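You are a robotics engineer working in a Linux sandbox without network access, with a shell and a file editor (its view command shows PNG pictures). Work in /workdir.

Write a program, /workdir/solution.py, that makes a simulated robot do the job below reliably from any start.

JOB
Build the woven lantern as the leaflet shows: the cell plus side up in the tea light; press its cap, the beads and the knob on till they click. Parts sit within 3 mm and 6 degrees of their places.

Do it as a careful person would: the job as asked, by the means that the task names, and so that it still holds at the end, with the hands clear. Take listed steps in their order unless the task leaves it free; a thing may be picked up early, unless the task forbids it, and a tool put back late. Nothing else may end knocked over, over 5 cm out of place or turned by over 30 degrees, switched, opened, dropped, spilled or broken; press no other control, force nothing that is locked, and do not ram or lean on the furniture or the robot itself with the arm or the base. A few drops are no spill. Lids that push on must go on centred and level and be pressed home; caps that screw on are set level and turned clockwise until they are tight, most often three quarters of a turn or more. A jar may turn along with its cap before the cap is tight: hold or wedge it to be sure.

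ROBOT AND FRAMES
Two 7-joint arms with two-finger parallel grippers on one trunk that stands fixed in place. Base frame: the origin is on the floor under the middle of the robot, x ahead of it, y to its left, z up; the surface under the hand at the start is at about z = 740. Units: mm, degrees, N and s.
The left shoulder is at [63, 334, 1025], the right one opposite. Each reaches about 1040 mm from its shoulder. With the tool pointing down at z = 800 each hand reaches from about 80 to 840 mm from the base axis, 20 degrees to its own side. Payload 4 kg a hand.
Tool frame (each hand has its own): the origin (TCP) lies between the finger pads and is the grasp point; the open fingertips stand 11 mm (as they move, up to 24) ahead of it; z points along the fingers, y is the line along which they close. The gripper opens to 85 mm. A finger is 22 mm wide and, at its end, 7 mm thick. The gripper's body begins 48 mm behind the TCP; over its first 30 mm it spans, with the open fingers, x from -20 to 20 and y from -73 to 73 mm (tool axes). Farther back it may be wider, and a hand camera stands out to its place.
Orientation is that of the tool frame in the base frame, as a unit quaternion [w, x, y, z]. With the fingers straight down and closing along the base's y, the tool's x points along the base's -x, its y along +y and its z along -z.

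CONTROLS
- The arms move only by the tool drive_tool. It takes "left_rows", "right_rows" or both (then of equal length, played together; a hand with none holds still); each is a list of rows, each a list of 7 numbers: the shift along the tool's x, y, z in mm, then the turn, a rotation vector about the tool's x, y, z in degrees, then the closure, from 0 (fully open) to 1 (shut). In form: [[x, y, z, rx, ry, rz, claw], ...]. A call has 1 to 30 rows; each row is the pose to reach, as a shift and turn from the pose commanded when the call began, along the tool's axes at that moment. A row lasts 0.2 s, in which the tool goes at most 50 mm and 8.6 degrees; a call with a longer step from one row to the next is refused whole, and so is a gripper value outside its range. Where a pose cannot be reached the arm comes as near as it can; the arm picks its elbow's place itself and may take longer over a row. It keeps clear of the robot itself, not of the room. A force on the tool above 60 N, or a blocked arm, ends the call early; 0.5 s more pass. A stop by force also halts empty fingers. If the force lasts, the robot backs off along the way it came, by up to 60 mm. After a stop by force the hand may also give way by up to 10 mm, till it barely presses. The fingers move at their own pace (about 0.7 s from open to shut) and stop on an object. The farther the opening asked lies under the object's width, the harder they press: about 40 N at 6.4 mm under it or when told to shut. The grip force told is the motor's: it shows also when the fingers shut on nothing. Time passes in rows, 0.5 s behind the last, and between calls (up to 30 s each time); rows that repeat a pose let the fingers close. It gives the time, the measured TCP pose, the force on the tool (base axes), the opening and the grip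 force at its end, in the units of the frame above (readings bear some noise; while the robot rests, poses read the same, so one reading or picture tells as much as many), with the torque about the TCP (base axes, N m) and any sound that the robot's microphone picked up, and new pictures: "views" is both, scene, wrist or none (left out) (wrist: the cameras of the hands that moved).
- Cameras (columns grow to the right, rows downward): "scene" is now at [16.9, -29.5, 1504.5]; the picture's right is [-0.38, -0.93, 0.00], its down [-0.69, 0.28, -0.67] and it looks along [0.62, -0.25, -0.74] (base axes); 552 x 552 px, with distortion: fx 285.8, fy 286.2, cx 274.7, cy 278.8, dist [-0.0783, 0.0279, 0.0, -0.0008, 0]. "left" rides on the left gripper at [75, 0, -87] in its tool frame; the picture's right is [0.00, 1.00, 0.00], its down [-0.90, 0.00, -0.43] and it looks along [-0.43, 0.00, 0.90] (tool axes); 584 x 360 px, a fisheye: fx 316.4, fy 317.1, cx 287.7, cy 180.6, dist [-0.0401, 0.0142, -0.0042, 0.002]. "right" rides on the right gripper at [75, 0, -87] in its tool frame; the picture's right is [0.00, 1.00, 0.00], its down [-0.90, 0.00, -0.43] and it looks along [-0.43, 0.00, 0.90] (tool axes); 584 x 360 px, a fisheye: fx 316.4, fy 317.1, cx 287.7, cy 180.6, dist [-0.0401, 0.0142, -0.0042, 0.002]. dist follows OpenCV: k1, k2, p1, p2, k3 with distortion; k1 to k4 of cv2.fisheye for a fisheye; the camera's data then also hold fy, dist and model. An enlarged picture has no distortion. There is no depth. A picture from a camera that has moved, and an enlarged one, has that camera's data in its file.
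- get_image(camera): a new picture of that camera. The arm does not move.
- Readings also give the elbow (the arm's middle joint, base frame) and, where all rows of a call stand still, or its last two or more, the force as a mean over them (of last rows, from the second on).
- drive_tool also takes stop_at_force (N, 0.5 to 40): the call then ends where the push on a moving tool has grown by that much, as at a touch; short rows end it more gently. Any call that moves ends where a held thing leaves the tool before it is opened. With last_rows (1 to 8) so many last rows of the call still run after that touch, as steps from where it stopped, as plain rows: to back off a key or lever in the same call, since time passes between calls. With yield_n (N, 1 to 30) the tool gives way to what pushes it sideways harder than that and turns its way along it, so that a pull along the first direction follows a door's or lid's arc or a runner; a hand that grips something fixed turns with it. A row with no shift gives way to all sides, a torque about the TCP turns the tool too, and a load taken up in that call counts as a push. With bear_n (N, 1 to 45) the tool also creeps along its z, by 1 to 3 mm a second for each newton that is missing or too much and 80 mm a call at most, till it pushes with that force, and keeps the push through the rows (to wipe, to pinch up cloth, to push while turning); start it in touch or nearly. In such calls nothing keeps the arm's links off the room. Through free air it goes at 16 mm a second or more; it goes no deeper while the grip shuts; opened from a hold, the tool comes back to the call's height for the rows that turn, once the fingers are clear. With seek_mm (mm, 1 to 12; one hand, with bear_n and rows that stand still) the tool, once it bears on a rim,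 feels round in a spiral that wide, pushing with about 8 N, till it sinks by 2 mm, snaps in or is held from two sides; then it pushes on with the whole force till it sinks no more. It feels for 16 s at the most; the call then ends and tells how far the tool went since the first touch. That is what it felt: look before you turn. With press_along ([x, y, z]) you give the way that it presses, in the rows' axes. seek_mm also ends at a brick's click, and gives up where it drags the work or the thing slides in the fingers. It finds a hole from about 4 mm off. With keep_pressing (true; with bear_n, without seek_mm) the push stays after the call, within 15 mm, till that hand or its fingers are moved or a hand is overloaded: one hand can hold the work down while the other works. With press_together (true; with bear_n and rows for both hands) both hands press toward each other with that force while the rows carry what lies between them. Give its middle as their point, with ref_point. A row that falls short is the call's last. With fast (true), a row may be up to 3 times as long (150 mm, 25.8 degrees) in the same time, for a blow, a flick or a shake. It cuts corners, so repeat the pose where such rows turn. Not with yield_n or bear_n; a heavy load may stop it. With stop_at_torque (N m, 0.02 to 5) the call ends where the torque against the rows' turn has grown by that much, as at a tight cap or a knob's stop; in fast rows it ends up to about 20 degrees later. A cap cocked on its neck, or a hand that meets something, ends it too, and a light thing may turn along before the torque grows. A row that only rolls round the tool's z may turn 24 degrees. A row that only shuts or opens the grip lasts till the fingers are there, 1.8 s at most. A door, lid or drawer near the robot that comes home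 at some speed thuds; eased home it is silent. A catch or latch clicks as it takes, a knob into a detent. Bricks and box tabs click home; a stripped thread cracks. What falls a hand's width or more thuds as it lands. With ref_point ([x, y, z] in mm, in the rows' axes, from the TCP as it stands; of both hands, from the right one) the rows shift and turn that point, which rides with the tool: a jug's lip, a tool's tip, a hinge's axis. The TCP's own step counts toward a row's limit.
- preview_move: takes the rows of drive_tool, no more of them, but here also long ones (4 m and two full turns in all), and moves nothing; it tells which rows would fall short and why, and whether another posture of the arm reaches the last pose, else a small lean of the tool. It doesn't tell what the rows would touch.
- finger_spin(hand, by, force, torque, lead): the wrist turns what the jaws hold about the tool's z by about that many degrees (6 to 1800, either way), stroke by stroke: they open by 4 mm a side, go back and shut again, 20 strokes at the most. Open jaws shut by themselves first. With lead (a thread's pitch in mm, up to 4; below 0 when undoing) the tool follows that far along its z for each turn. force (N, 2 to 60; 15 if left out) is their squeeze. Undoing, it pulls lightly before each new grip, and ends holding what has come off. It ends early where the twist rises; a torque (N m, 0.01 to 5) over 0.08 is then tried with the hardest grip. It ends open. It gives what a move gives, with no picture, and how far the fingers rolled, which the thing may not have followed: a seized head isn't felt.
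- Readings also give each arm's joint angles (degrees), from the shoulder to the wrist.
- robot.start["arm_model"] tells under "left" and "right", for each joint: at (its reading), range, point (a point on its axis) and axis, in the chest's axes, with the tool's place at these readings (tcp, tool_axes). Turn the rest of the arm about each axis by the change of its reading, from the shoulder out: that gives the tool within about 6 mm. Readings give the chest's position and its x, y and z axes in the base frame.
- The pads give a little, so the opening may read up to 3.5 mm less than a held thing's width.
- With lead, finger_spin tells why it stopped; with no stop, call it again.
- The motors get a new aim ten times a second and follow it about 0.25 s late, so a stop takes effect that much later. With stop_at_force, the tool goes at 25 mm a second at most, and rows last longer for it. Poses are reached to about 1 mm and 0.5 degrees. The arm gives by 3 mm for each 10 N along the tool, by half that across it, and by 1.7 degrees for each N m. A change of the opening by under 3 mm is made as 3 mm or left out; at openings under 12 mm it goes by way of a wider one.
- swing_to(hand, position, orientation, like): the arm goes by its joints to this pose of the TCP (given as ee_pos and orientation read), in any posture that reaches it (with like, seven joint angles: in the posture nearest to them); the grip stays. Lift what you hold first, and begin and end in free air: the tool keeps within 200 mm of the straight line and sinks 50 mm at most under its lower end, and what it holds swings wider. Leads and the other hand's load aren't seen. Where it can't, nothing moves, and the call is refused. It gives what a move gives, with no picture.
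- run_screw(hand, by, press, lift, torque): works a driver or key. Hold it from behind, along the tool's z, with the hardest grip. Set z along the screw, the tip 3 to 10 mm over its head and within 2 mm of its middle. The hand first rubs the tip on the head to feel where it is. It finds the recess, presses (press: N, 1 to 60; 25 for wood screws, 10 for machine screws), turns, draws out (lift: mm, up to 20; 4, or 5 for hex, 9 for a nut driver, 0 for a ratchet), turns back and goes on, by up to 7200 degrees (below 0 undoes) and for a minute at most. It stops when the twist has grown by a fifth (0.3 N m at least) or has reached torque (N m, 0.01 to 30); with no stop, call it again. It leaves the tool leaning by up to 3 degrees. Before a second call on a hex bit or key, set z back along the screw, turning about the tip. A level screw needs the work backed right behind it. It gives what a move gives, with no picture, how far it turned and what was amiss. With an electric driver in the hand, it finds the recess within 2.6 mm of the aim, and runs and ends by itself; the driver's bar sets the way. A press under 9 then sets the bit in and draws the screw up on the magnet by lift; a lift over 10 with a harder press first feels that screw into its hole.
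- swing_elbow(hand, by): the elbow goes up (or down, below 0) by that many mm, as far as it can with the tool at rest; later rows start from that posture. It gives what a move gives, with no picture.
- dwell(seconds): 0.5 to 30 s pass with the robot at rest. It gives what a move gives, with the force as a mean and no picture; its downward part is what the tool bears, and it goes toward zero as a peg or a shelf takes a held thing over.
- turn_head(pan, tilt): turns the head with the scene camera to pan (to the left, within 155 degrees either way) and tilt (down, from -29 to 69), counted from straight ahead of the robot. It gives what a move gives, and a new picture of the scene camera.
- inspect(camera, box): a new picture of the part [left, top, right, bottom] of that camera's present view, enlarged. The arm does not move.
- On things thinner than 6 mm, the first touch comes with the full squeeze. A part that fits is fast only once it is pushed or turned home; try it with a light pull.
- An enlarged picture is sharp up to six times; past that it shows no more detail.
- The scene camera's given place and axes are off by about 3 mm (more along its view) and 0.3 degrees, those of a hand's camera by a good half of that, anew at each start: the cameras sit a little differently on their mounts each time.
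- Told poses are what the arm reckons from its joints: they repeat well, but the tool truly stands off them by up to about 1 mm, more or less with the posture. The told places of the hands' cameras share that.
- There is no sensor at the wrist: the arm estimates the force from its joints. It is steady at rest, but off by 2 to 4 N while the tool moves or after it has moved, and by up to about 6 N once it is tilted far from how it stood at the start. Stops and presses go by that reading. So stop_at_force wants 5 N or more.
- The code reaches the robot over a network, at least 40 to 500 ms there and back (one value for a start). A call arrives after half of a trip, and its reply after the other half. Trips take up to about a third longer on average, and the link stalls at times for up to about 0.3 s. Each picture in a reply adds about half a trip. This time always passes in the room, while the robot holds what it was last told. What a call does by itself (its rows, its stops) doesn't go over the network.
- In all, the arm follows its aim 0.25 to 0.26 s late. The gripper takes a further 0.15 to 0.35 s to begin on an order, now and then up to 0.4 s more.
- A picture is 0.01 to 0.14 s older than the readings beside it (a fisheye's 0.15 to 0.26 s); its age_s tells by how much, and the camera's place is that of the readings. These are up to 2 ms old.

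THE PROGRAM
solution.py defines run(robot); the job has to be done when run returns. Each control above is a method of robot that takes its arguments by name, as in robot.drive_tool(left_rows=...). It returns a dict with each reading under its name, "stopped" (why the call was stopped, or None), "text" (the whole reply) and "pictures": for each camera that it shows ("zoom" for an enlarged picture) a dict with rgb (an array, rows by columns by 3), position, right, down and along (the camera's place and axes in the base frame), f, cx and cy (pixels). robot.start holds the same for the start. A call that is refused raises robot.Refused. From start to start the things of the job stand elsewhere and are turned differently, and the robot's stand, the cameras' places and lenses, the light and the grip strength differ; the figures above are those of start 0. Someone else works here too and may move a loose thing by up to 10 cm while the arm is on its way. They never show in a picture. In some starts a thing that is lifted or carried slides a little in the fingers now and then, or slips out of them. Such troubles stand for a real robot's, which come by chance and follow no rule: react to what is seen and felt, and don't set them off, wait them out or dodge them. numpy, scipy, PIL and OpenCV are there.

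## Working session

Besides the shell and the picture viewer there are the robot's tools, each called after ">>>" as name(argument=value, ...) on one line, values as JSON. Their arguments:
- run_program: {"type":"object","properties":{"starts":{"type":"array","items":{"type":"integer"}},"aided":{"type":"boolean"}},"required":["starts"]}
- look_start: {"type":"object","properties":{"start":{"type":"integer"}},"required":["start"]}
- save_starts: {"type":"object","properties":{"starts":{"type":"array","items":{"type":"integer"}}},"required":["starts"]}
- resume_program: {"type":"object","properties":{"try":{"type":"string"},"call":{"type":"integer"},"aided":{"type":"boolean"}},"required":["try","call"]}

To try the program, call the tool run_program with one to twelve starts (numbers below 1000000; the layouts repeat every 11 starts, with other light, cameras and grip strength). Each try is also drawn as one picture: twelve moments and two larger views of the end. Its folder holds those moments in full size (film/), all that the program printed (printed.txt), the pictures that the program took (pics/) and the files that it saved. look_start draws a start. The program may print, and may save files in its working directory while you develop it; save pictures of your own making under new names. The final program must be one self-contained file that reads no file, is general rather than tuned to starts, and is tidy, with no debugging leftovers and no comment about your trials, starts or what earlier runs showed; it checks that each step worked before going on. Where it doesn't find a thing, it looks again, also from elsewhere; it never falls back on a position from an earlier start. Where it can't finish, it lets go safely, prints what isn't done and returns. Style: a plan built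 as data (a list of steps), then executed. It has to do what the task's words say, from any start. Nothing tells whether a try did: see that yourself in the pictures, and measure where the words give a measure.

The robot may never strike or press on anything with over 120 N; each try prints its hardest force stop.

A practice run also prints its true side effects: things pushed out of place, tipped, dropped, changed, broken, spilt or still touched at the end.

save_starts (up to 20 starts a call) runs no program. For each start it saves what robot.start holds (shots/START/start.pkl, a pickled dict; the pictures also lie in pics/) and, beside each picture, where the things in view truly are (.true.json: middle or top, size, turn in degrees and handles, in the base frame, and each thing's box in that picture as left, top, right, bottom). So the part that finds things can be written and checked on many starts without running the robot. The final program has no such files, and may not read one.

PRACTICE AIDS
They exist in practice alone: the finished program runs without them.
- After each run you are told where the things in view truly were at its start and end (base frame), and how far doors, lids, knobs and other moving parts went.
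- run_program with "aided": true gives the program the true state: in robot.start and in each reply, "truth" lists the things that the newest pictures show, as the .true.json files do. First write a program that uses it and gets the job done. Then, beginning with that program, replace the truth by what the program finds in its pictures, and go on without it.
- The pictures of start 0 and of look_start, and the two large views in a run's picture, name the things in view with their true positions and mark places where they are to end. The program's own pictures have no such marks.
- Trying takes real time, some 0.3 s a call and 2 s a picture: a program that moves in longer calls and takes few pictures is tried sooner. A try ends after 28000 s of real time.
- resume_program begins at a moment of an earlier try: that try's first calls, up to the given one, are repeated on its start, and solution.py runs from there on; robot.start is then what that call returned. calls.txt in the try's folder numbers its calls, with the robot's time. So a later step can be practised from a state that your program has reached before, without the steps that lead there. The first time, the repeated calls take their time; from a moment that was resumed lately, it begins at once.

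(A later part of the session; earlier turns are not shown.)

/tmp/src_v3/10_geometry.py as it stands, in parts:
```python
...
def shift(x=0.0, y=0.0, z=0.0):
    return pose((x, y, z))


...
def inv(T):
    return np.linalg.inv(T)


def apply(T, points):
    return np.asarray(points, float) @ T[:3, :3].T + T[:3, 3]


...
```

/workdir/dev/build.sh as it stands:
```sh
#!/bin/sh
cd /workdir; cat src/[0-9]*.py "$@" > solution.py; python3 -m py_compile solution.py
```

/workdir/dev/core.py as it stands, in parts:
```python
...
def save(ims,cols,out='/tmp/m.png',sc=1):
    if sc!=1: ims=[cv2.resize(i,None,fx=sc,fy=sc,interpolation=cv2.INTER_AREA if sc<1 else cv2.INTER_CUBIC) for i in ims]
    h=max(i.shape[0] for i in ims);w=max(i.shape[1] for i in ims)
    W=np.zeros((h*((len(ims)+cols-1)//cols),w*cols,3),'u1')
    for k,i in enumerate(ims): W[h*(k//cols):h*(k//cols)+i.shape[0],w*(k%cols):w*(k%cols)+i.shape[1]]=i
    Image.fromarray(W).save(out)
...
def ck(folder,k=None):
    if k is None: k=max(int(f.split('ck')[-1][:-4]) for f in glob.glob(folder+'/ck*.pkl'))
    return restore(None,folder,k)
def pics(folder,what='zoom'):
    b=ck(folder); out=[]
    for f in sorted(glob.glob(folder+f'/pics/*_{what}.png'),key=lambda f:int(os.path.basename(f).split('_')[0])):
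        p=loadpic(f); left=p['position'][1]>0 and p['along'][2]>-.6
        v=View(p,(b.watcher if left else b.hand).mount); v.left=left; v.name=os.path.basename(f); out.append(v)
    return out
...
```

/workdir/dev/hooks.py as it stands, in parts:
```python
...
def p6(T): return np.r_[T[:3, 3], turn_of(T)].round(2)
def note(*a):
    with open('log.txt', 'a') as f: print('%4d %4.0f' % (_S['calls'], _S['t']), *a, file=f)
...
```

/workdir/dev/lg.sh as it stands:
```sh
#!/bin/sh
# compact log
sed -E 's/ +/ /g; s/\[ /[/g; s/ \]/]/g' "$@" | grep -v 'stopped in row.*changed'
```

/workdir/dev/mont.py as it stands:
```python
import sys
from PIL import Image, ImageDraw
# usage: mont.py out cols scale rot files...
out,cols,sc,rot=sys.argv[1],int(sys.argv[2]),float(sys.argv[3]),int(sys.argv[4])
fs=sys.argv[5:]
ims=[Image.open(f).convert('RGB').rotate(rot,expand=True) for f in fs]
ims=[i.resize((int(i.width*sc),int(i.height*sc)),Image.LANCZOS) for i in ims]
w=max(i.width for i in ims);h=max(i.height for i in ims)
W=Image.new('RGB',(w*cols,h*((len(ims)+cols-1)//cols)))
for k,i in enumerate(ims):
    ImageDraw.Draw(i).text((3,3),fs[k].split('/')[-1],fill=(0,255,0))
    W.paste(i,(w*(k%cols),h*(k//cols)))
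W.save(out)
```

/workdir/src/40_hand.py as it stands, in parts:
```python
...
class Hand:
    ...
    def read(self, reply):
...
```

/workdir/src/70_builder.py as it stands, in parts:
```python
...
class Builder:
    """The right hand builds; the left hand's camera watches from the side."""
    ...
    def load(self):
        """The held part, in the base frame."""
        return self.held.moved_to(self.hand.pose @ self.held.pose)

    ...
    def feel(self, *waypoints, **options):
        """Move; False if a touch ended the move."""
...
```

```bash
cd /workdir; dev/lg.sh runs/024_start24/log.txt | grep -v -E 'lantern|held change' | cut -c1-170 | head -90
```

```text
 330 0 STEP near panel
 330 0 hold [756.9 -628.9 744.42 0. 0. 90.] yaw 90 tilt 30 cost 13.7 [0. 0. 91.]
 335 544 look [753.7 -627.84 744.22 -0.51 -0.44 90.17] 0.86
 338 550 gripped 2.3 29.0 [0.8 -1.1 0.5]
 341 557 > right hand out of reach, approached as far as the arm can: row 1
 341 557 elbow [20.4 33.3 21.7 76.4 18.9 74. -97.2]
 350 568 unsettled [[0.53, 0.5, 0.29], [0.53, 0.09, 0.7]]
 351 570 TRY 0 0 True [0.53 -0. 95.79 -0.09 -0.28 -0.28]
 354 573 posts [(array([0.1 , 0.04, 0.01, 1.02, 0.82, -0.08]), 0.48), (array([0.06, 0.05, 0. , -1.86, -0.87, -0.1]), 0.56)]
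 354 573 unrocked -4.287224028393609
 360 583 posts [(array([0.1 , 0.04, 0.01, 1.16, 0.77, -0.07]), 0.55), (array([0.01, 0.02, -0. , -0.09, 0.26, 0.03]), 0.6)]
 362 583 posts [(array([0.09, 0.06, -0. , -0.22, -0.14, -0.09]), 0.55), (array([0.04, 0.03, -0. , -0.06, 0.24, -0.]), 0.61)]
 362 583 threaded True 2.0415960729759632
 369 596 TRY 1.2 0 True [0.03 -0.39 96.29 -0.2 0.01 -0.01]
 372 599 posts [(array([0.08, 0.05, 0. , -0.3 , -0.3 , -0.08]), 0.63), (array([0.03, 0.03, 0.01, 0.01, -0.69, -0.03]), 0.55)]
 372 599 unrocked 2.9111847210926385
 378 609 posts [(array([0.06, 0.04, -0. , -0.2 , -0.28, -0.06]), 0.64), (array([-0.01, -0.01, 0.02, 0.63, -0.61, 0.03]), 0.52)]
 383 616 posts [(array([-0.02, -0.02, -0. , 0.08, 0.19, 0.03]), 0.57), (array([0.05, 0.02, 0.01, 0.48, -0.42, -0.04]), 0.55)]
 388 625 posts [(array([-0.05, -0.03, -0. , -0.09, -0.36, 0.04]), 0.65), (array([0.05, 0.01, 0.02, 0.65, -0.46, -0.02]), 0.55)]
 390 625 posts [(array([-0.04, -0.03, -0. , -0.1 , -0.37, 0.04]), 0.64), (array([0.05, 0.01, 0.02, 0.77, -0.42, -0.01]), 0.57)]
 390 625 threaded False 4.003978736507534
 398 639 TRY -1.2 0 False [-0.53 -1.34 102.13 -0.12 0.34 0.]
 404 646 TRY 0 1.5 True [0.19 0.46 95.78 0.11 -0.26 -0.15]
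 407 650 posts [(array([-0.03, -0.02, -0. , -0.15, -0.14, 0.02]), 0.65), (array([0.03, 0.02, 0.01, -0.32, 0.49, -0.01]), 0.63)]
 407 650 unrocked 1.7486321464979824
 413 660 posts [(array([-0.03, -0.02, 0. , -0.08, -0.06, 0.03]), 0.63), (array([0.03, 0.03, -0.01, -0.78, 0.64, 0.03]), 0.65)]
 415 660 posts [(array([-0.03, -0.02, 0. , -0.16, -0.13, 0.03]), 0.65), (array([0.04, 0.03, 0. , -0.27, 0.84, 0.]), 0.56)]
 415 660 threaded True 1.8550401520822248
 420 670 TRY 0 -1.5 True [0.45 -0.35 96.23 0.04 -0.27 -0.04]
 423 673 posts [(array([-0.03, -0.02, -0. , -0.47, -0.07, 0.03]), 0.65), (array([0.03, 0.02, 0.01, 0.37, -0.27, -0.]), 0.58)]
 423 673 unrocked 3.660286133124501
 429 683 posts [(array([-0.01, -0.01, -0. , -0.5 , -0.05, 0.01]), 0.68), (array([0.05, 0.03, 0.01, 0.23, -0.34, -0.04]), 0.56)]
 434 690 posts [(array([-0.02, -0.01, -0. , -0.23, -0.11, 0.02]), 0.62), (array([-0.02, -0. , -0.01, 0.42, -0.48, 0.05]), 0.58)]
 439 699 posts [(array([-0.04, -0.02, -0. , -0.24, -0.11, 0.04]), 0.64), (array([-0.01, -0.02, 0.02, 1.5 , -0.18, 0.05]), 0.5)]
 441 699 posts [(array([-0.04, -0.03, -0. , -0.26, -0.1 , 0.04]), 0.62), (array([0. , -0.02, 0.02, 1.39, -0.19, 0.03]), 0.52)]
 441 699 threaded False 5.407332811835829
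 448 711 TRY 0.6 1 True [0.42 -0. 95.83 -0.07 -0.12 0.06]
 451 714 posts [(array([-0.04, -0.03, 0. , -0.02, -0.1 , 0.04]), 0.65), (array([0. , -0. , 0.01, 0.42, 0.47, 0.04]), 0.56)]
 451 714 unrocked 3.026016774252284
 457 724 posts [(array([-0.04, -0.03, -0. , 0.16, 0.02, 0.05]), 0.57), (array([0.04, 0. , 0.02, 1.21, 0.19, 0.]), 0.53)]
 462 731 posts [(array([-0.04, -0.03, 0. , -0.06, -0.11, 0.04]), 0.66), (array([0.05, 0.01, 0.01, 0.6 , 0.05, -0.02]), 0.56)]
 467 740 posts [(array([-0.04, -0.03, 0. , -0.07, -0.13, 0.04]), 0.67), (array([0.03, 0.01, 0.01, 1.03, 0.46, 0.02]), 0.53)]
 469 740 posts [(array([-0.04, -0.03, 0. , -0.1 , -0.17, 0.05]), 0.66), (array([0.03, 0.02, 0.01, 0.63, 0.37, 0.01]), 0.58)]
 469 740 threaded False 3.6308481914218618
 474 750 TRY -0.6 1 True [-0.22 0.23 95.72 -0.01 -0.01 -0.11]
 477 753 posts [(array([-0.04, -0.03, 0. , -0.23, -0.13, 0.05]), 0.65), (array([0.01, 0.03, -0.01, 0.83, 1.07, 0.03]), 0.53)]
 477 753 unrocked 4.225850668094608
 483 763 posts [(array([-0.04, -0.03, 0. , -0.18, -0.11, 0.05]), 0.62), (array([0.01, 0.02, -0.01, 0.8 , 1.06, 0.03]), 0.54)]
 488 770 posts [(array([-0.04, -0.02, 0. , -0.17, -0.13, 0.03]), 0.7), (array([0.01, 0.01, -0. , 0.37, 0.99, 0.05]), 0.62)]
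 493 779 posts [(array([-0.04, -0.03, 0. , -0.13, -0.07, 0.05]), 0.6), (array([0.01, 0.02, -0. , 0.37, 0.91, 0.05]), 0.6)]
 495 779 posts [(array([-0.03, -0.02, 0. , -0.17, -0.09, 0.03]), 0.66), (array([0.02, 0.02, -0. , 0.29, 0.93, 0.03]), 0.56)]
 495 779 threaded False 2.9798796121348516
 501 790 TRY 0.6 -1 True [-0.09 -0.03 95.77 0.14 0.06 -0.14]
 504 792 posts [(array([-0.03, -0.02, -0. , -0.29, 0.06, 0.03]), 0.65), (array([0.01, -0. , 0.01, 0.81, -0.48, 0.]), 0.53)]
 504 792 unrocked 4.22967564904512
 510 803 posts [(array([-0.03, -0.02, 0. , -0.64, 0.04, 0.04]), 0.67), (array([0.03, 0.02, 0.01, 0.31, -0.03, -0.02]), 0.55)]
 515 810 posts [(array([-0.03, -0.02, -0.01, -0.15, 0.25, 0.03]), 0.6), (array([-0.03, 0.01, -0.01, -0.45, -0.93, 0.03]), 0.63)]
 517 810 posts [(array([-0.03, -0.02, -0.01, -0.23, 0.19, 0.03]), 0.57), (array([0. , -0. , 0.01, 0.4 , -0.72, 0.]), 0.55)]
 517 810 threaded True 3.2680322605712036
 524 822 TRY -0.6 -1 True [0.17 -0.13 96.13 0.04 0.12 -0.05]
 527 825 posts [(array([-0.03, -0.02, 0. , -0.52, 0.06, 0.04]), 0.64), (array([0.02, 0.02, 0.01, -0.18, 0.6 , -0.02]), 0.58)]
 527 825 unrocked 2.9369743692850534
 533 835 posts [(array([-0.03, -0.02, -0. , -0.25, -0.04, 0.03]), 0.63), (array([0. , 0.01, -0.01, -0.1 , -0.14, 0.04]), 0.65)]
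 538 842 posts [(array([-0.03, -0.02, 0. , -0.13, -0.04, 0.02]), 0.62), (array([-0.03, -0. , -0.01, -0.06, -0.33, 0.06]), 0.57)]
 540 842 posts [(array([-0.03, -0.02, -0. , -0.23, -0.08, 0.02]), 0.64), (array([0. , -0.01, 0.01, 0.77, -0.17, 0.01]), 0.53)]
 540 842 threaded True 4.356762303799698
 555 866 posts [(array([-0.03, -0.02, 0. , -0.02, -0.01, 0.02]), 0.7), (array([0.03, -0. , 0.02, 1.22, -0.04, -0.]), 0.55)]
 560 873 posts [(array([-0.04, -0.02, 0. , -0.41, -0.06, 0.03]), 0.64), (array([0. , 0.02, -0.01, -0.43, -0.22, 0.06]), 0.59)]
 561 878 > stopped in row 14 (right hand): the force on the tool change
 562 879 down [1.25 -0.49 8.91 -0.07 -0.16 -0.] [1.4 2.2 0.]
 566 883 seated [0.08 0.71 9.02 0.18 0.04 -0.21] 0.87
 569 890 touched -2.78
 573 894 seated [0.08 1.52 7.49 1.4 0.61 -0.51] 0.78
 576 900 touched -1.91
 580 905 seated [0.26 1.47 7.23 2.18 0.61 -0.44] 0.71
 583 911 > stopped in row 10 (right hand): the force on the tool change
 583 911 touched -1.81
 587 916 seated [-0.17 1.4 7.08 3.1 0.74 -0.59] 0.69
 590 922 touched -1.78
 592 926 TROUBLE the panel doesn't sit right
 613 954 hold [753.62 -627.83 744.22 0. 0. 90.17] yaw 90 tilt 25 cost 11.2 [0. -0. 91.]
 618 963 look [754. -627.79 744.1 -0.17 -0.16 90.19] 0.19
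 638 989 hold [753.62 -627.83 744.22 0. 0. 90.17] yaw 90 tilt 25 cost 11.2 [0. -0. 91.]
 643 999 look [753.46 -626.63 744.44 -0.06 -0.04 90.18] 0.44
 646 1004 gripped 0.0 26.5 [-0.3 -1.6 1.7]
 667 1032 hold [753.62 -627.83 744.22 0. 0. 90.17] yaw 90 tilt 25 cost 11.2 [0. -0. 91.]
 669 1039 > right hand out of reach, approached as far as the arm can: row 1
 669 1039 elbow [-4. 58.6 29.2 39.5 -1. 77.1 -71.4]
 673 1042 look [753.54 -626.59 744.17 -0.05 -0.05 90.26] 0.26
 673 1042 TROUBLE no panel was found
```

```bash
cd /workdir && ls runs/024_start24/*.jpg | tail -12; f=$(ls runs/024_start24/o*splay.jpg); python3 dev/mont.py /tmp/m.png 1 1.2 0 $(echo "$f" | head -1) $(echo "$f" | tail -1)
```

```text
runs/024_start24/o043_splay.jpg
runs/024_start24/o044_splay.jpg
runs/024_start24/o045_held_near_panel.jpg
runs/024_start24/o046_splay.jpg
runs/024_start24/o047_splay.jpg
runs/024_start24/o048_seated_near_panel.jpg
runs/024_start24/o049_seated_near_panel.jpg
runs/024_start24/o050_seated_near_panel.jpg
runs/024_start24/o051_seated_near_panel.jpg
runs/024_start24/o052_look_panel.jpg
runs/024_start24/o053_look_panel.jpg
runs/024_start24/o054_look_panel.jpg
```

View /tmp/m.png

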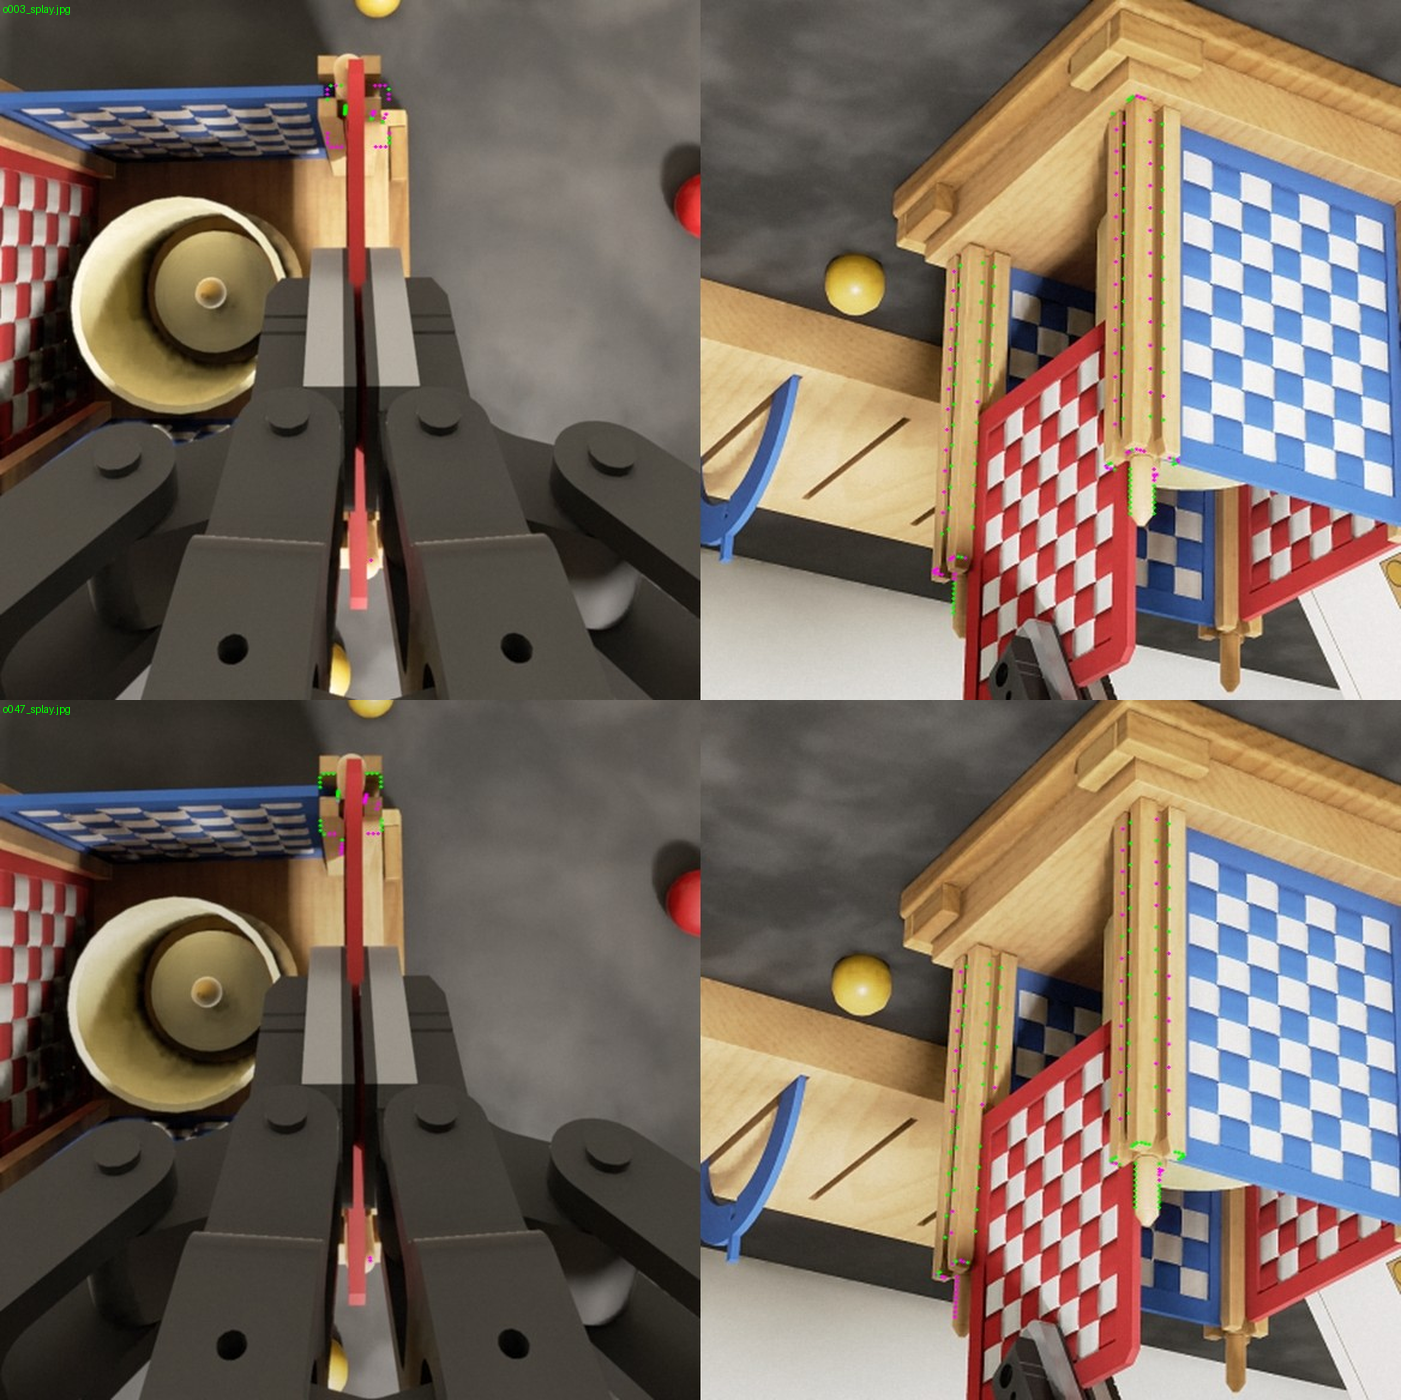

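```bash
cd /workdir && ls runs/024_start24/*.jpg | head -8; python3 dev/mont.py /tmp/m.png 1 1.2 0 runs/024_start24/o006_held* runs/024_start24/o048_seated*
```

```text
runs/024_start24/o001_look_panel.jpg
runs/024_start24/o002_held_near_panel.jpg
runs/024_start24/o003_splay.jpg
runs/024_start24/o004_splay.jpg
runs/024_start24/o005_splay.jpg
runs/024_start24/o006_held_near_panel.jpg
runs/024_start24/o007_splay.jpg
runs/024_start24/o008_splay.jpg
```

View /tmp/m.png

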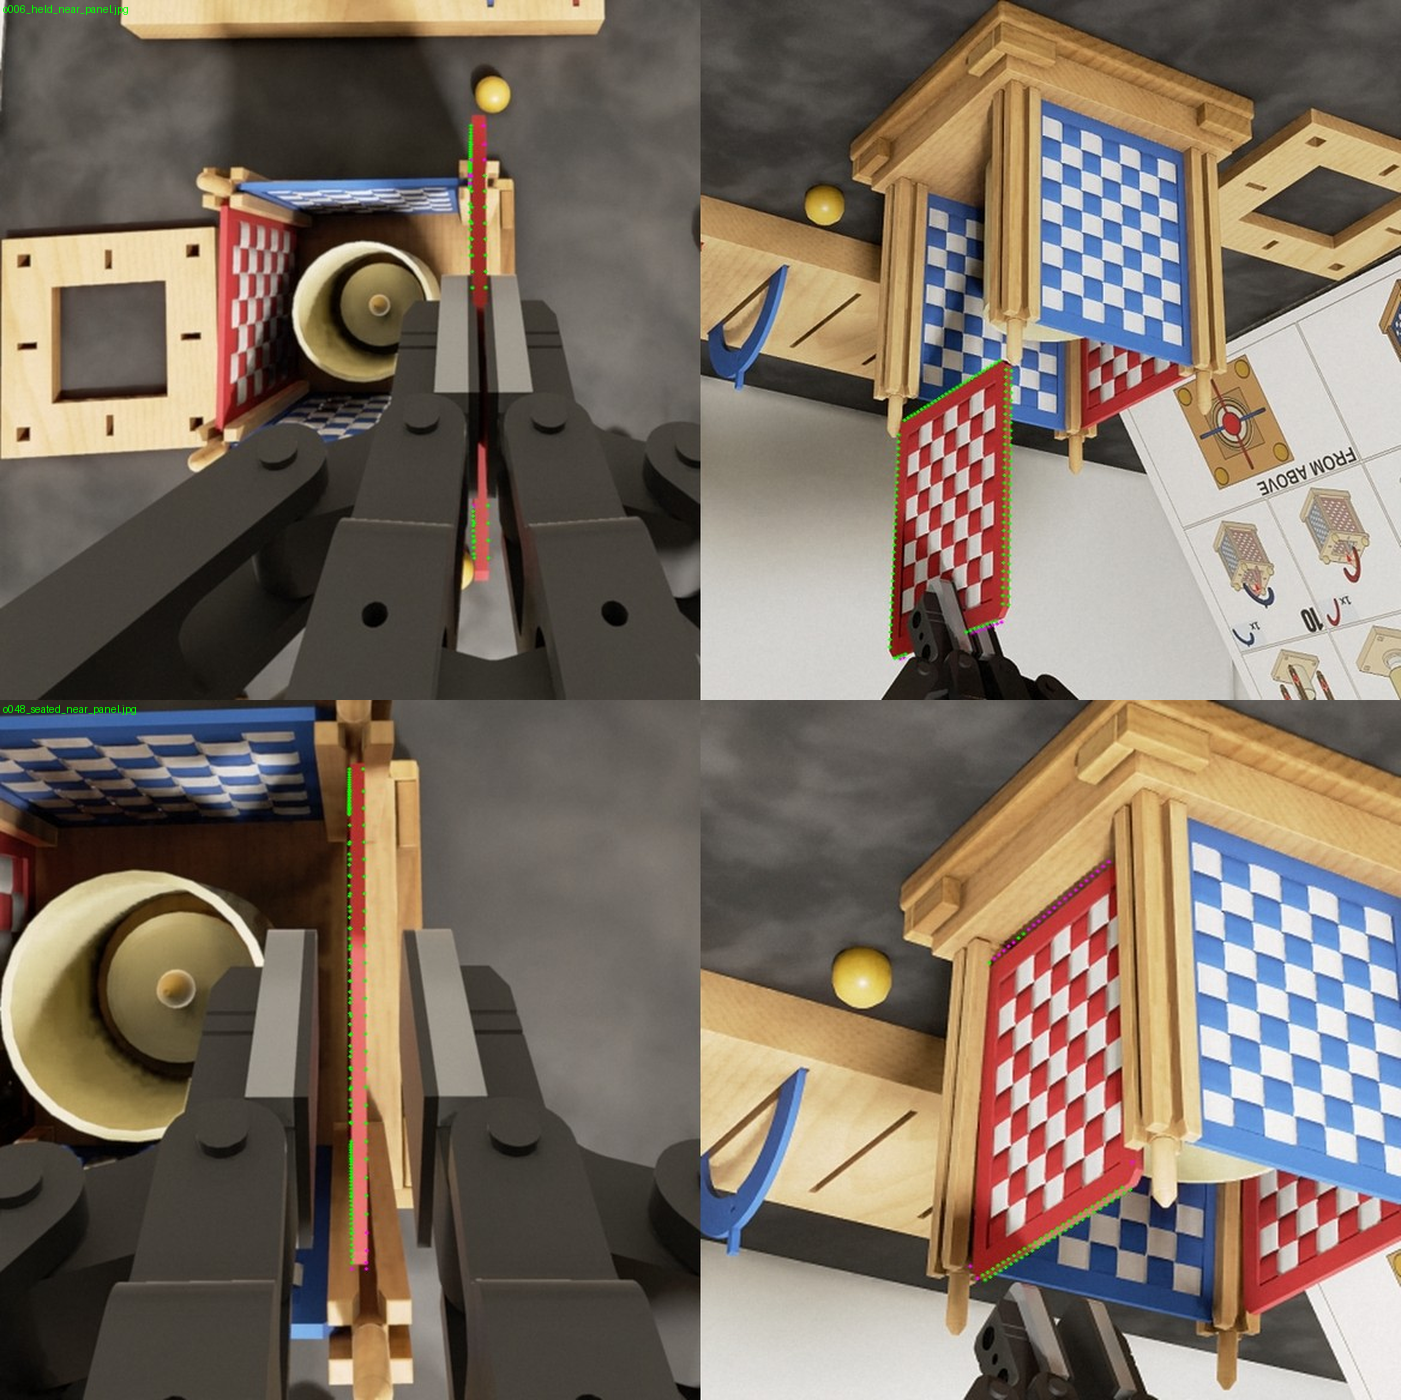

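```bash
cd /workdir && cat > /tmp/a.py <<'EOF'
exec(open('/workdir/dev/core.py').read())
F='/workdir/runs/024_start24'
P=pics(F)
L=[v for v in P if v.left]
print(len(P),len(L))
ims=[]
for k,box in ((1,(190,290,300,400)),(2,(190,290,300,400)),(4,(190,290,300,400)),(-5,(190,290,300,400)),(-4,(195,150,305,260)),(-4,(300,70,410,180))):
    x0,y0,x1,y1=box
    ims.append(cv2.resize(L[k].rgb[y0:y1,x0:x1],None,fx=4.5,fy=4.5,interpolation=cv2.INTER_CUBIC)[::-1,::-1])
save(ims,3)
EOF
python3 /tmp/a.py
```

```text
109 51
```

View /tmp/m.png

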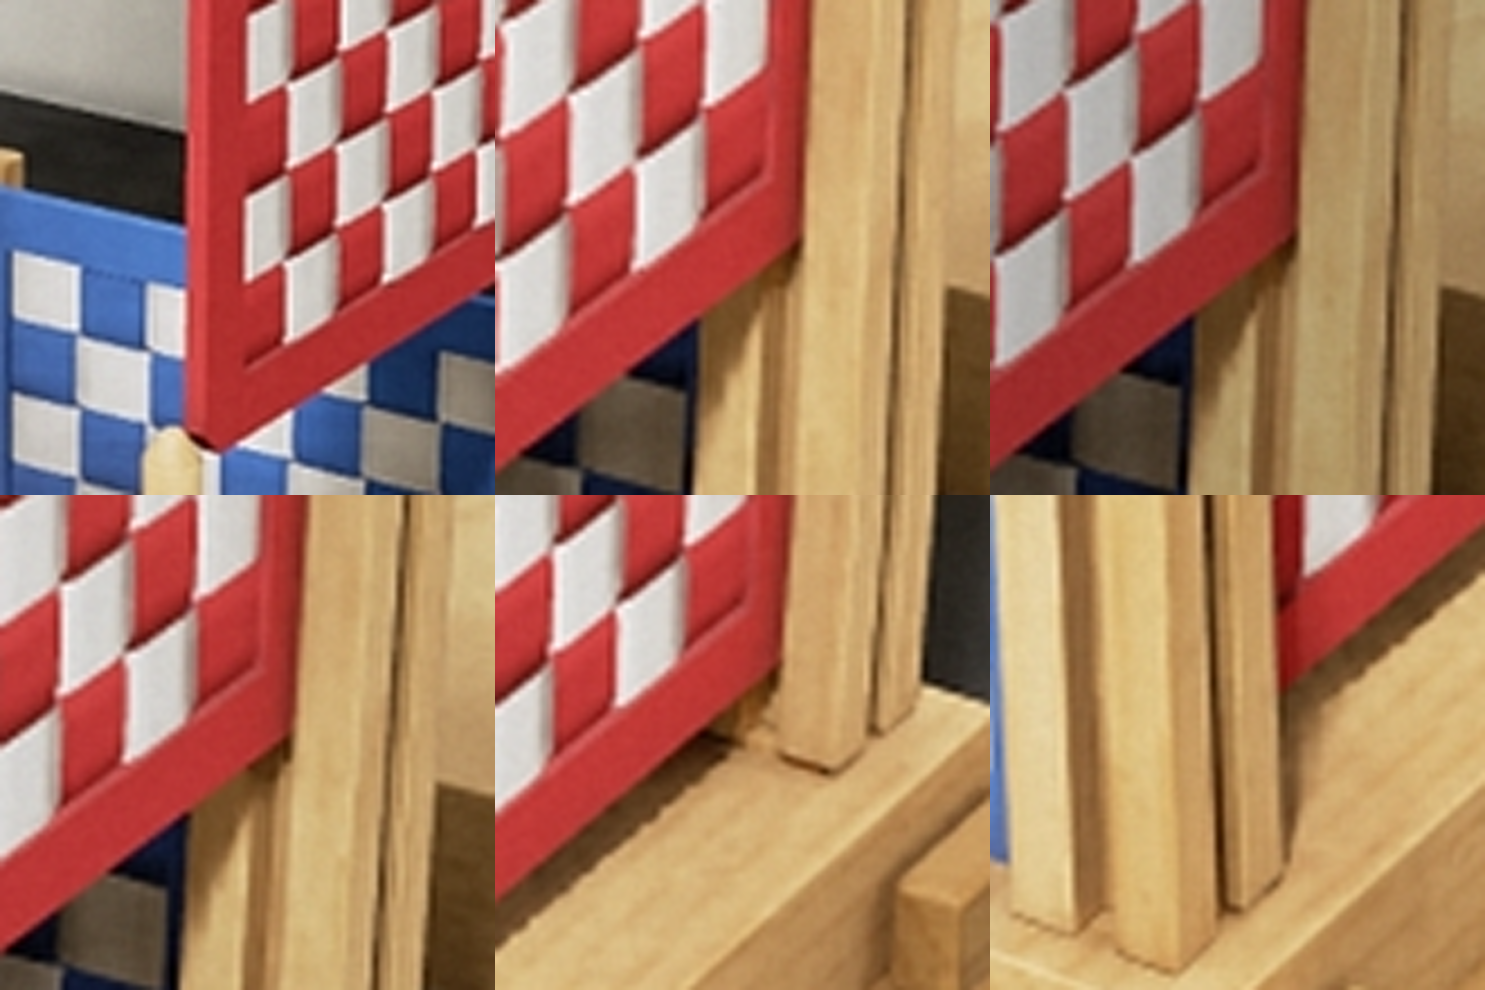

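```bash
cd /workdir && f=$(ls shots/*/pics/*.true.json | head -1); python3 -c "
import json,sys; d=json.load(open('$f')); print(type(d)); print(json.dumps(d)[:700])"; dev/lg.sh runs/020_start24/log.txt | grep -A45 'STEP far panel' | grep -E 'STEP|down|seated|hold' | cut -c1-120
cat > dev/x_wedge.py <<'EOF'
RESUME = ('/workdir/runs/020_start24', 8)
ONLY = [8, 9, 10, 11]
def _truth(self, tag):
    r = self.hand.robot.get_image(camera='left')
    t = r['truth']; t = t['things'] if isinstance(t, dict) else t
    note('   TRUTH', tag, [(x.get('middle'), x.get('turn')) for x in t if 'post' in x['name']])
def _thread(self, step, seat):
    for h in (95, 55, 30, 15, 8):
        ok = self.feel(shift(z=h) @ seat @ inv(self.held.pose), step=4, stop_at_force=7)
        note('  at', p6(inv(seat) @ self.load.pose), self.hand.force)
        _truth(self, h)
        if not ok: break
    return True
Builder.thread = _thread
EOF
dev/build.sh dev/hooks.py dev/x_wedge.py
```

```text
<class 'dict'>
{"time_s": 0.0, "things": [{"name": "tea light body", "centre": [575.0, -280.0, 747.0], "size": [38.0, 38.0, 14.0], "yaw": -9.0, "tilt": 0, "foot_top_z": [740.0, 754.0], "box": [128, 113, 154, 141]}, {"name": "coin cell", "centre": [520.0, -227.0, 756.0], "size": [24.0, 24.0, 5.0], "yaw": -90.0, "tilt": 0, "foot_top_z": [754.0, 759.0], "box": [156, 80, 175, 99]}, {"name": "paper shade", "centre": [625.0, -165.0, 775.0], "size": [57.0, 57.0, 70.0], "yaw": -63.0, "tilt": 0, "foot_top_z": [740.0, 810.0], "box": [186, 137, 238, 197]}, {"name": "grooved post", "centre": [718.0, -140.0, 812.0], "size": [14.0, 14.0, 132.0], "yaw": -90.0, "tilt": 0, "foot_top_z": [746.0, 878.0], "box": [220, 214, 24
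 264 425 STEP far panel
 264 425 hold [618.9 -628.9 744.42 0. 0. 90.] yaw 90 tilt 0 cost 2.8 [0. 0. 91.]
 282 459 down [0.2 -0.6 -0.19 -0.29 -0.13 0.02] [-1.4 -0.3 5.]
 286 462 seated [-0.01 -0.05 0.66 -0.11 -0.14 -0.07] 0.94
 286 462 STEP right panel
 286 462 hold [664.9 -628.9 744.42 0. 0. 90.] yaw 90 tilt 0 cost 1.5 [0. 0. 91.]
 303 494 down [0.28 -0.85 0.26 -0.26 0.08 -0.19] [0. -0.3 1.3]
 307 497 seated [0. 0.24 0.66 -0.11 -0.01 -0.39] 0.64
 307 497 STEP left panel
 307 497 hold [710.9 -628.9 744.42 0. 0. 90.] yaw 90 tilt 5 cost 3.2 [0. 0. 91.]
 325 530 down [0.12 -0.07 -0.14 0.16 0.15 -0.] [-1.2 -0.1 6.2]
 330 535 seated [-0. 0.01 0.57 -0.12 -0.13 -0.15] 0.64
 330 535 STEP near panel
 330 535 hold [756.9 -628.9 744.42 0. 0. 90.] yaw 90 tilt 30 cost 13.7 [0. 0. 91.]
 351 572 down [0.61 -0.26 8.53 0.2 -0.09 -0.22] [-0.3 0.1 0.2]
 355 575 seated [0.12 0.03 8.77 -0. 0.41 -0.32] 0.95
 362 586 seated [-0.34 -0.6 7.9 1.49 0.84 -0.84] 0.91
 369 597 seated [-0.31 -0.47 7.24 2.48 0.52 -1.03] 0.83
 376 608 seated [-0.49 -0.68 6.73 2.97 0.61 -0.99] 0.81
 402 646 hold [753.94 -628.13 743.86 0. 0. 90.12] yaw 90 tilt 30 cost 13.7 [0. -0. 91.]
```

```bash
cd /workdir && sed -i "s/\[(x.get('middle'), x.get('turn')) for x in t if 'post' in x\['name'\]\]/[[int(v) for v in x['centre'][:2] + [x['yaw'], x['tilt']]] for x in t if 'post' in x['name']]/" dev/x_wedge.py && grep TRUTH dev/x_wedge.py && dev/build.sh dev/hooks.py dev/x_wedge.py && python3 -c "
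import json,glob
S=set()
for f in glob.glob('shots/*/pics/*.true.json'):
    for x in json.load(open(f))['things']: S.add((x['name'],tuple(x['size'])))
for s in sorted(S): print(s)"
```

```text
    note('   TRUTH', tag, [[int(v) for v in x['centre'][:2] + [x['yaw'], x['tilt']]] for x in t if 'post' in x['name']])
('blue card arch', (102.0, 3.0, 67.0))
('blue woven panel', (85.0, 2.0, 100.0))
('coin cell', (24.0, 24.0, 5.0))
('flame cap', (39.0, 39.0, 31.0))
('gold bead', (19.0, 19.0, 17.0))
('grooved post', (14.0, 14.0, 132.0))
('paper shade', (57.0, 57.0, 70.0))
('red card arch', (102.0, 3.0, 57.0))
('red woven panel', (85.0, 2.0, 100.0))
('tea light body', (38.0, 38.0, 14.0))
('top frame', (116.0, 116.0, 8.0))
```

>>> resume_program(try="020_start24", call=264, aided=true)

```text
start 24: the program ran to its end; ended at 767 s after 241 calls; force stops 0; side effects: none; picture: runs/025_start24/film.png
truly, at the start (base frame, mm): tea light body middle [484.0, -156.0, 747.0], turned 40.0 degrees; coin cell middle [520.0, -227.0, 756.0], turned -90.0 degrees; paper shade middle [427.0, -374.0, 775.0], turned 24.0 degrees; grooved post middle [718.0, -140.0, 812.0], turned -90.0 degrees; grooved post middle [772.0, -140.0, 812.0], turned -90.0 degrees; grooved post middle [718.0, -194.0, 812.0], turned -90.0 degrees; grooved post middle [772.0, -194.0, 812.0], turned -90.0 degrees; red woven panel middle [617.0, -627.0, 795.0], turned -90.0 degrees; blue woven panel middle [663.0, -627.0, 795.0], turned -90.0 degrees; red woven panel middle [755.0, -627.0, 795.0], turned -90.0 degrees; blue woven panel middle [709.0, -627.0, 795.0], turned -90.0 degrees; top frame middle [777.0, -397.0, 744.0], turned -87.0 degrees; red card arch middle [525.0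, -627.0, 774.0], turned -90.0 degrees; blue card arch middle [571.0, -627.0, 778.0], turned -90.0 degrees; flame cap middle [643.0, -211.0, 755.0], turned 73.0 degrees; gold bead middle [466.0, -277.0, 749.0], turned -25.0 degrees
truly, at the end (base frame, mm): paper shade middle [626.0, -417.0, 801.0], turned 27.0 degrees; grooved post middle [582.0, -469.0, 821.0], turned -90.0 degrees; grooved post middle [580.0, -367.0, 820.0], turned -90.0 degrees; grooved post middle [673.0, -467.0, 821.0], turned -90.0 degrees; grooved post middle [672.0, -368.0, 820.0], turned -90.0 degrees; red woven panel middle [673.0, -418.0, 816.0], turned -90.0 degrees; blue woven panel middle [628.0, -468.0, 817.0], turned 1.0 degrees; red woven panel middle [583.0, -419.0, 822.0], turned -91.0 degrees; blue woven panel middle [626.0, -368.0, 816.0], turned -1.0 degrees; top frame middle [777.0, -397.0, 744.0], turned -87.0 degrees; red card arch middle [525.0, -627.0, 774.0], turned -90.0 degrees; blue card arch middle [571.0, -627.0, 778.0], turned -90.0 degrees; gold bead middle [466.0, -277.0, 749.0], turned -25.0 degrees; gold bead middle [592.0, -279.0, 749.0], turned 78.0 degrees; gold bead middle [502.0, -331.0, 749.0], turned 27.0 degrees; gold bead middle [570.0, -531.0, 749.0], turned -11.0 degrees
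near panel: the panel doesn't sit right
near panel: no panel was found
Stopped: the near panel could not be fitted
```

```bash
cd /workdir && dev/lg.sh runs/025_start24/log.txt | grep -E 'STEP|TRUTH| at |down|gripped' | cut -c1-140 | head -60
```

```text
 264 0 STEP far panel
 273 442 gripped 2.3 28.7 [-1.2 0.1 0.7]
 286 462 at [0.44 -0.9 95.23 -0.4 -0.17 0.16] [0.5 -0.6 0.3]
 287 462 TRUTH 95 [[580, -463, -90, 0], [580, -371, -90, 0], [672, -464, -90, 0], [672, -372, -90, 0]]
 288 465 at [-0.26 -0.4 54.63 -0.24 -0.17 0.16] [-0.8 -0.3 -0.2]
 289 465 TRUTH 55 [[580, -463, -90, 0], [580, -371, -90, 0], [672, -464, -90, 0], [672, -372, -90, 1]]
 290 467 at [0.14 0.8 29.83 0.25 -0.01 0.16] [-0.7 -1.5 1.6]
 291 467 TRUTH 30 [[580, -463, -90, 0], [580, -371, -90, 0], [672, -464, -90, 0], [672, -372, -90, 0]]
 292 469 at [-0.41 0.37 15.64 -0.16 0.23 -0.33] [1.1 -2. 0.1]
 293 469 TRUTH 15 [[580, -463, -90, 0], [580, -371, -90, 0], [671, -464, -90, 0], [672, -372, -90, 0]]
 294 471 at [-0.31 0.55 7.44 0.01 0.23 0.16] [1.4 -0.5 0.4]
 295 471 TRUTH 8 [[580, -463, -90, 0], [580, -371, -90, 0], [671, -464, -90, 0], [672, -372, -90, 0]]
 296 473 down [-0.55 -0.5 0.43 -0.08 -0.01 0.16] [-0.2 -1.6 5.6]
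 301 477 STEP right panel
 309 490 gripped 2.3 28.9 [0. 0.6 0.7]
 320 507 at [-0.03 0.27 94.89 0.01 -0.18 0.06] [-0.4 0.7 1.4]
 321 507 TRUTH 95 [[580, -464, -90, 0], [580, -371, -90, 0], [672, -464, -90, 0], [672, -372, -90, 0]]
 322 510 at [-0.4 -0.96 55.1 -0.21 0.39 0.06] [-1.1 -0.8 -0.9]
 323 510 TRUTH 55 [[580, -463, -90, 0], [580, -371, -90, 0], [672, -464, -90, 0], [672, -372, -90, 0]]
 324 513 at [-0.05 0.38 30.5 0.13 0.04 0.06] [0.3 -0.8 0.3]
 325 513 TRUTH 30 [[580, -464, -90, 1], [580, -371, -90, 0], [672, -464, -90, 0], [672, -372, -90, 0]]
 326 515 at [0.26 0.07 13.9 0.13 -0.07 0.06] [0.8 0.3 0.7]
 327 515 TRUTH 15 [[580, -464, -90, 0], [580, -371, -90, 0], [672, -464, -90, 0], [672, -372, -90, 0]]
 328 516 at [0.14 -0.33 8.3 0.13 0.04 0.06] [0.7 0.3 1.3]
 329 516 TRUTH 8 [[580, -464, -90, 0], [580, -371, -90, 0], [672, -464, -90, 0], [672, -372, -90, 0]]
 330 519 down [-0.17 -0.02 -0. 0.13 0.16 0.06] [-2.1 0.2 6.8]
 335 523 STEP left panel
 343 536 gripped 2.3 29.0 [-0.4 0.2 0.4]
 351 550 at [0.49 -0.69 95.2 -0.24 -0.28 -0.17] [0.5 0.5 0.7]
 352 550 TRUTH 95 [[580, -464, -90, 0], [580, -371, -90, 0], [672, -464, -90, 0], [672, -372, -90, 0]]
 353 553 at [-0.03 -0.25 54.7 -0. -0.05 0.16] [0.1 -1.6 -1.2]
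 354 553 TRUTH 55 [[580, -464, -90, 0], [580, -371, -90, 0], [672, -464, -90, 0], [672, -372, -90, 0]]
 355 555 at [-0.14 0.05 29.5 -0. -0.05 0.16] [0.5 -1. -0.7]
 356 555 TRUTH 30 [[580, -464, -90, 0], [580, -371, -90, 0], [672, -464, -90, 0], [672, -372, -90, 0]]
 357 557 at [-0.24 0.05 15.2 -0. -0.05 0.16] [0.2 -1.1 0.9]
 358 557 TRUTH 15 [[580, -464, -90, 0], [580, -371, -90, 0], [672, -464, -90, 0], [673, -372, -90, 1]]
 359 559 at [0.17 -0.15 8.1 -0. -0.05 0.16] [-0.4 -1.4 0.2]
 360 559 TRUTH 8 [[580, -464, -90, 0], [580, -371, -90, 0], [672, -464, -90, 0], [673, -372, -90, 1]]
 361 561 down [0.07 -0.05 -0.2 -0. -0.05 0.16] [-0.7 -1.5 0.9]
 365 564 STEP near panel
 373 578 gripped 2.3 29.1 [-0.2 -0.1 0.]
 383 593 at [-0.41 -0.22 95.2 -0.01 0.06 0.24] [0.4 -0.3 -0.4]
 384 593 TRUTH 95 [[581, -465, -90, 1], [580, -371, -90, 0], [672, -464, -90, 0], [672, -372, -90, 0]]
 385 596 at [0.07 0.35 54.19 0.09 -0.04 0.3] [0.6 -0.3 0.2]
 386 596 TRUTH 55 [[581, -465, -90, 2], [580, -371, -90, 1], [672, -464, -90, 0], [672, -372, -90, 0]]
 387 598 at [0.37 0.25 29.79 0.09 -0.04 0.3] [1.5 -0.4 0.3]
 388 598 TRUTH 30 [[581, -466, -90, 2], [580, -370, -90, 1], [672, -464, -90, 1], [672, -371, -90, 0]]
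 389 600 at [0.47 0.09 14.99 0.07 -0.04 -0.37] [0.9 -0.3 1.6]
 390 600 TRUTH 15 [[581, -467, -90, 4], [580, -368, -90, 3], [672, -466, -90, 2], [672, -370, -90, 2]]
 391 602 at [0.35 0.03 10.31 0.1 0.13 -0.29] [1.3 -0.1 4.9]
 392 602 TRUTH 8 [[581, -468, -90, 5], [580, -367, -90, 4], [672, -467, -90, 3], [672, -368, -90, 3]]
 394 605 down [0.47 -0.17 7.99 0. -0.04 -0.01] [0.9 -0.7 1.3]
 479 731 gripped 0.0 26.1 [0.7 -1. -0.2]
```

```bash
cd /workdir && for r in 020_start24 018_start6 017_start2 020_start22; do echo == $r; dev/lg.sh runs/$r/log.txt | grep -A14 'STEP near right post' | grep -E 'hold|down|seated|look|held' | head -6 | cut -c1-120; done; cat > /tmp/a.py <<'EOF'
exec(open('/workdir/dev/core.py').read())
for r in '020_start24 025_start24 018_start6 017_start2 020_start22 020_start23'.split():
    try: b=ck('/workdir/runs/'+r,11)
    except Exception as e: print(r,e); continue
    print(r,p6(b.base))
    for n,p in b.built.items():
        if 'near' in n: print('  ',n,p6(p.pose), apply(p.pose,(0,0,102)))
EOF
python3 /tmp/a.py
```

```text
== 020_start24
 203 328 hold [720.9 -139.9 757.42 0. 0. 0.] yaw 180 tilt 15 cost 0.2 [1. 0. 86.]
 208 334 look [718.08 -140.62 757.73 0.2 -0.05 0.57] 0.68
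 216 348 held change [-0.56 -0.18 0.2 -0.18 -0.25 -0.04] 0.8 w 13.9
 219 356 down [0.06 -0.21 0.17 -0.11 0.25 -0.2] [0.3 0.1 -0.1]
 223 360 seated [0.19 -0.15 0.11 0.27 0.12 0.07] 0.72
 223 360 hold [774.9 -193.9 757.42 0. 0. 0.] yaw 180 tilt 20 cost 8.2 [1. 0. 86.]
== 018_start6
 143 220 hold [721.8 -140.1 757.65 0. 0. 0.] yaw 180 tilt 15 cost 0.2 [1. 0. 86.]
 148 226 look [716.88 -140.87 757.88 0.24 -0.11 0.4] 0.76
 156 240 held change [0.21 0.49 -0.04 0.18 0.23 0.09] 0.63 w 14.0
 161 249 down [0.41 0.06 0.31 -0.07 0.01 0.01] [-1.2 3.2 5.9]
 166 254 seated [0.41 -0.17 1.27 0.25 0.08 0.23] 0.65
 166 254 hold [775.8 -194.1 757.65 0. 0. 0.] yaw 180 tilt 20 cost 8.2 [1. 0. 86.]
== 017_start2
 153 269 hold [720.7 -138.4 757.67 0. 0. 0.] yaw 180 tilt 15 cost 0.2 [1. 0. 86.]
 158 277 look [717.17 -139.74 757.88 0.16 -0.07 0.29] 0.79
 168 295 held change [0.87 -0.29 -0.49 -0.12 0.12 -0.02] 0.7 w 14.0
 177 312 down [0.07 -0.28 0.59 -0.06 0.15 0.03] [-1.2 0. -0.3]
 181 316 seated [0.19 -0. 1.75 0.23 0.05 0.33] 0.66
 181 316 hold [774.7 -192.4 757.67 0. 0. 0.] yaw 180 tilt 20 cost 8.2 [1. 0. 86.]
== 020_start22
 139 228 hold [723.2 -138. 757.64 0. 0. 0.] yaw 180 tilt 15 cost 0.3 [1. 0. 86.]
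 144 234 look [719.1 -138.9 757.89 0.24 -0.09 0.42] 0.7
 153 250 held change [-0.29 0.28 -0.25 0.08 -0.08 0.01] 0.7 w 14.1
 158 261 down [0.93 -0.53 0.23 -0. -0.28 -0.04] [-1.5 -0.5 1.5]
 162 265 seated [0.22 -0.52 -0.04 0.42 0.16 0.16] 0.71
 162 265 hold [777.2 -192. 757.64 0. 0. 0.] yaw 180 tilt 20 cost 8.2 [1. 0. 86.]Traceback (most recent call last):
  File "/tmp/a.py", line 5, in <module>
    print(r,p6(b.base))
               ^^^^^^
AttributeError: 'Builder' object has no attribute 'base'
```

```bash
cd /workdir && sed -i "s/b=ck('\/workdir\/runs\/'+r,11)/b=ck('\/workdir\/runs\/'+r,11).bench/" /tmp/a.py && python3 /tmp/a.py; python3 - <<'EOF'
from PIL import Image
import glob
ims=[]
for f,box in (('runs/024_start24/o006_held_near_panel.jpg',(360,110,440,190)),('runs/024_start24/o003_splay.jpg',(240,30,350,140)),('runs/024_start24/o047_splay.jpg',(240,30,350,140)),('runs/024_start24/o048_seated_near_panel.jpg',(230,0,370,140)),('runs/024_start24/o048_seated_near_panel.jpg',(240,444,380,584)),('runs/024_start24/o051_seated_near_panel.jpg',(230,0,370,140))):
    ims.append(Image.open(f).crop(box).resize((440,440),Image.BICUBIC))
W=Image.new('RGB',(1320,880))
for k,i in enumerate(ims): W.paste(i,(440*(k%3),440*(k//3)))
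W.save('/tmp/m.png')
EOF
```

```text
020_start24 [ 625.87 -418.12  765.42    0.      0.      0.29]
   near right post [ 580.3  -464.51  765.53    0.4     0.16    0.34] [ 580.6  -465.22  867.53]
   near left post [ 579.82 -372.09  765.65   -0.14    0.13   -0.06] [ 580.05 -371.85  867.65]
025_start24 [ 625.76 -418.    765.42    0.      0.      0.27]
   near right post [ 580.17 -464.35  765.53    0.16    0.07    0.37] [ 580.3  -464.63  867.53]
   near left post [ 579.72 -371.95  765.65   -0.13    0.14   -0.07] [ 579.96 -371.73  867.65]
018_start6 [ 624.67 -418.62  765.65    0.      0.     -0.13]
   near right post [ 578.97 -464.68  766.92    0.22    0.15    0.08] [ 579.25 -465.08  868.92]
   near left post [ 578.56 -372.76  765.9     0.19    0.22    0.  ] [ 578.94 -373.09  867.9 ]
017_start2 [ 625.48 -416.54  765.67    0.      0.      0.03]
   near right post [ 579.69 -462.56  767.42    0.02    0.07    0.37] [ 579.81 -462.58  869.42]
   near left post [ 580.08 -370.86  766.14    0.14    0.17    0.07] [ 580.38 -371.11  868.14]
020_start22 [ 627.09 -416.94  765.64    0.      0.      0.32]
   near right post [ 581.58 -463.7   765.61    0.34    0.23    0.47] [ 581.99 -464.3   867.6 ]
   near left post [ 580.84 -371.2   765.58    0.05   -0.02    0.1 ] [ 580.8  -371.29  867.58]
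020_start23 [ 626.58 -467.52  765.74    0.      0.      0.07]
   near right post [ 580.65 -513.5   765.78   -0.02   -0.04    0.21] [ 580.58 -513.47  867.78]
   near left post [ 580.56 -421.79  765.59   -0.08   -0.01    0.29] [ 580.54 -421.65  867.59]
```

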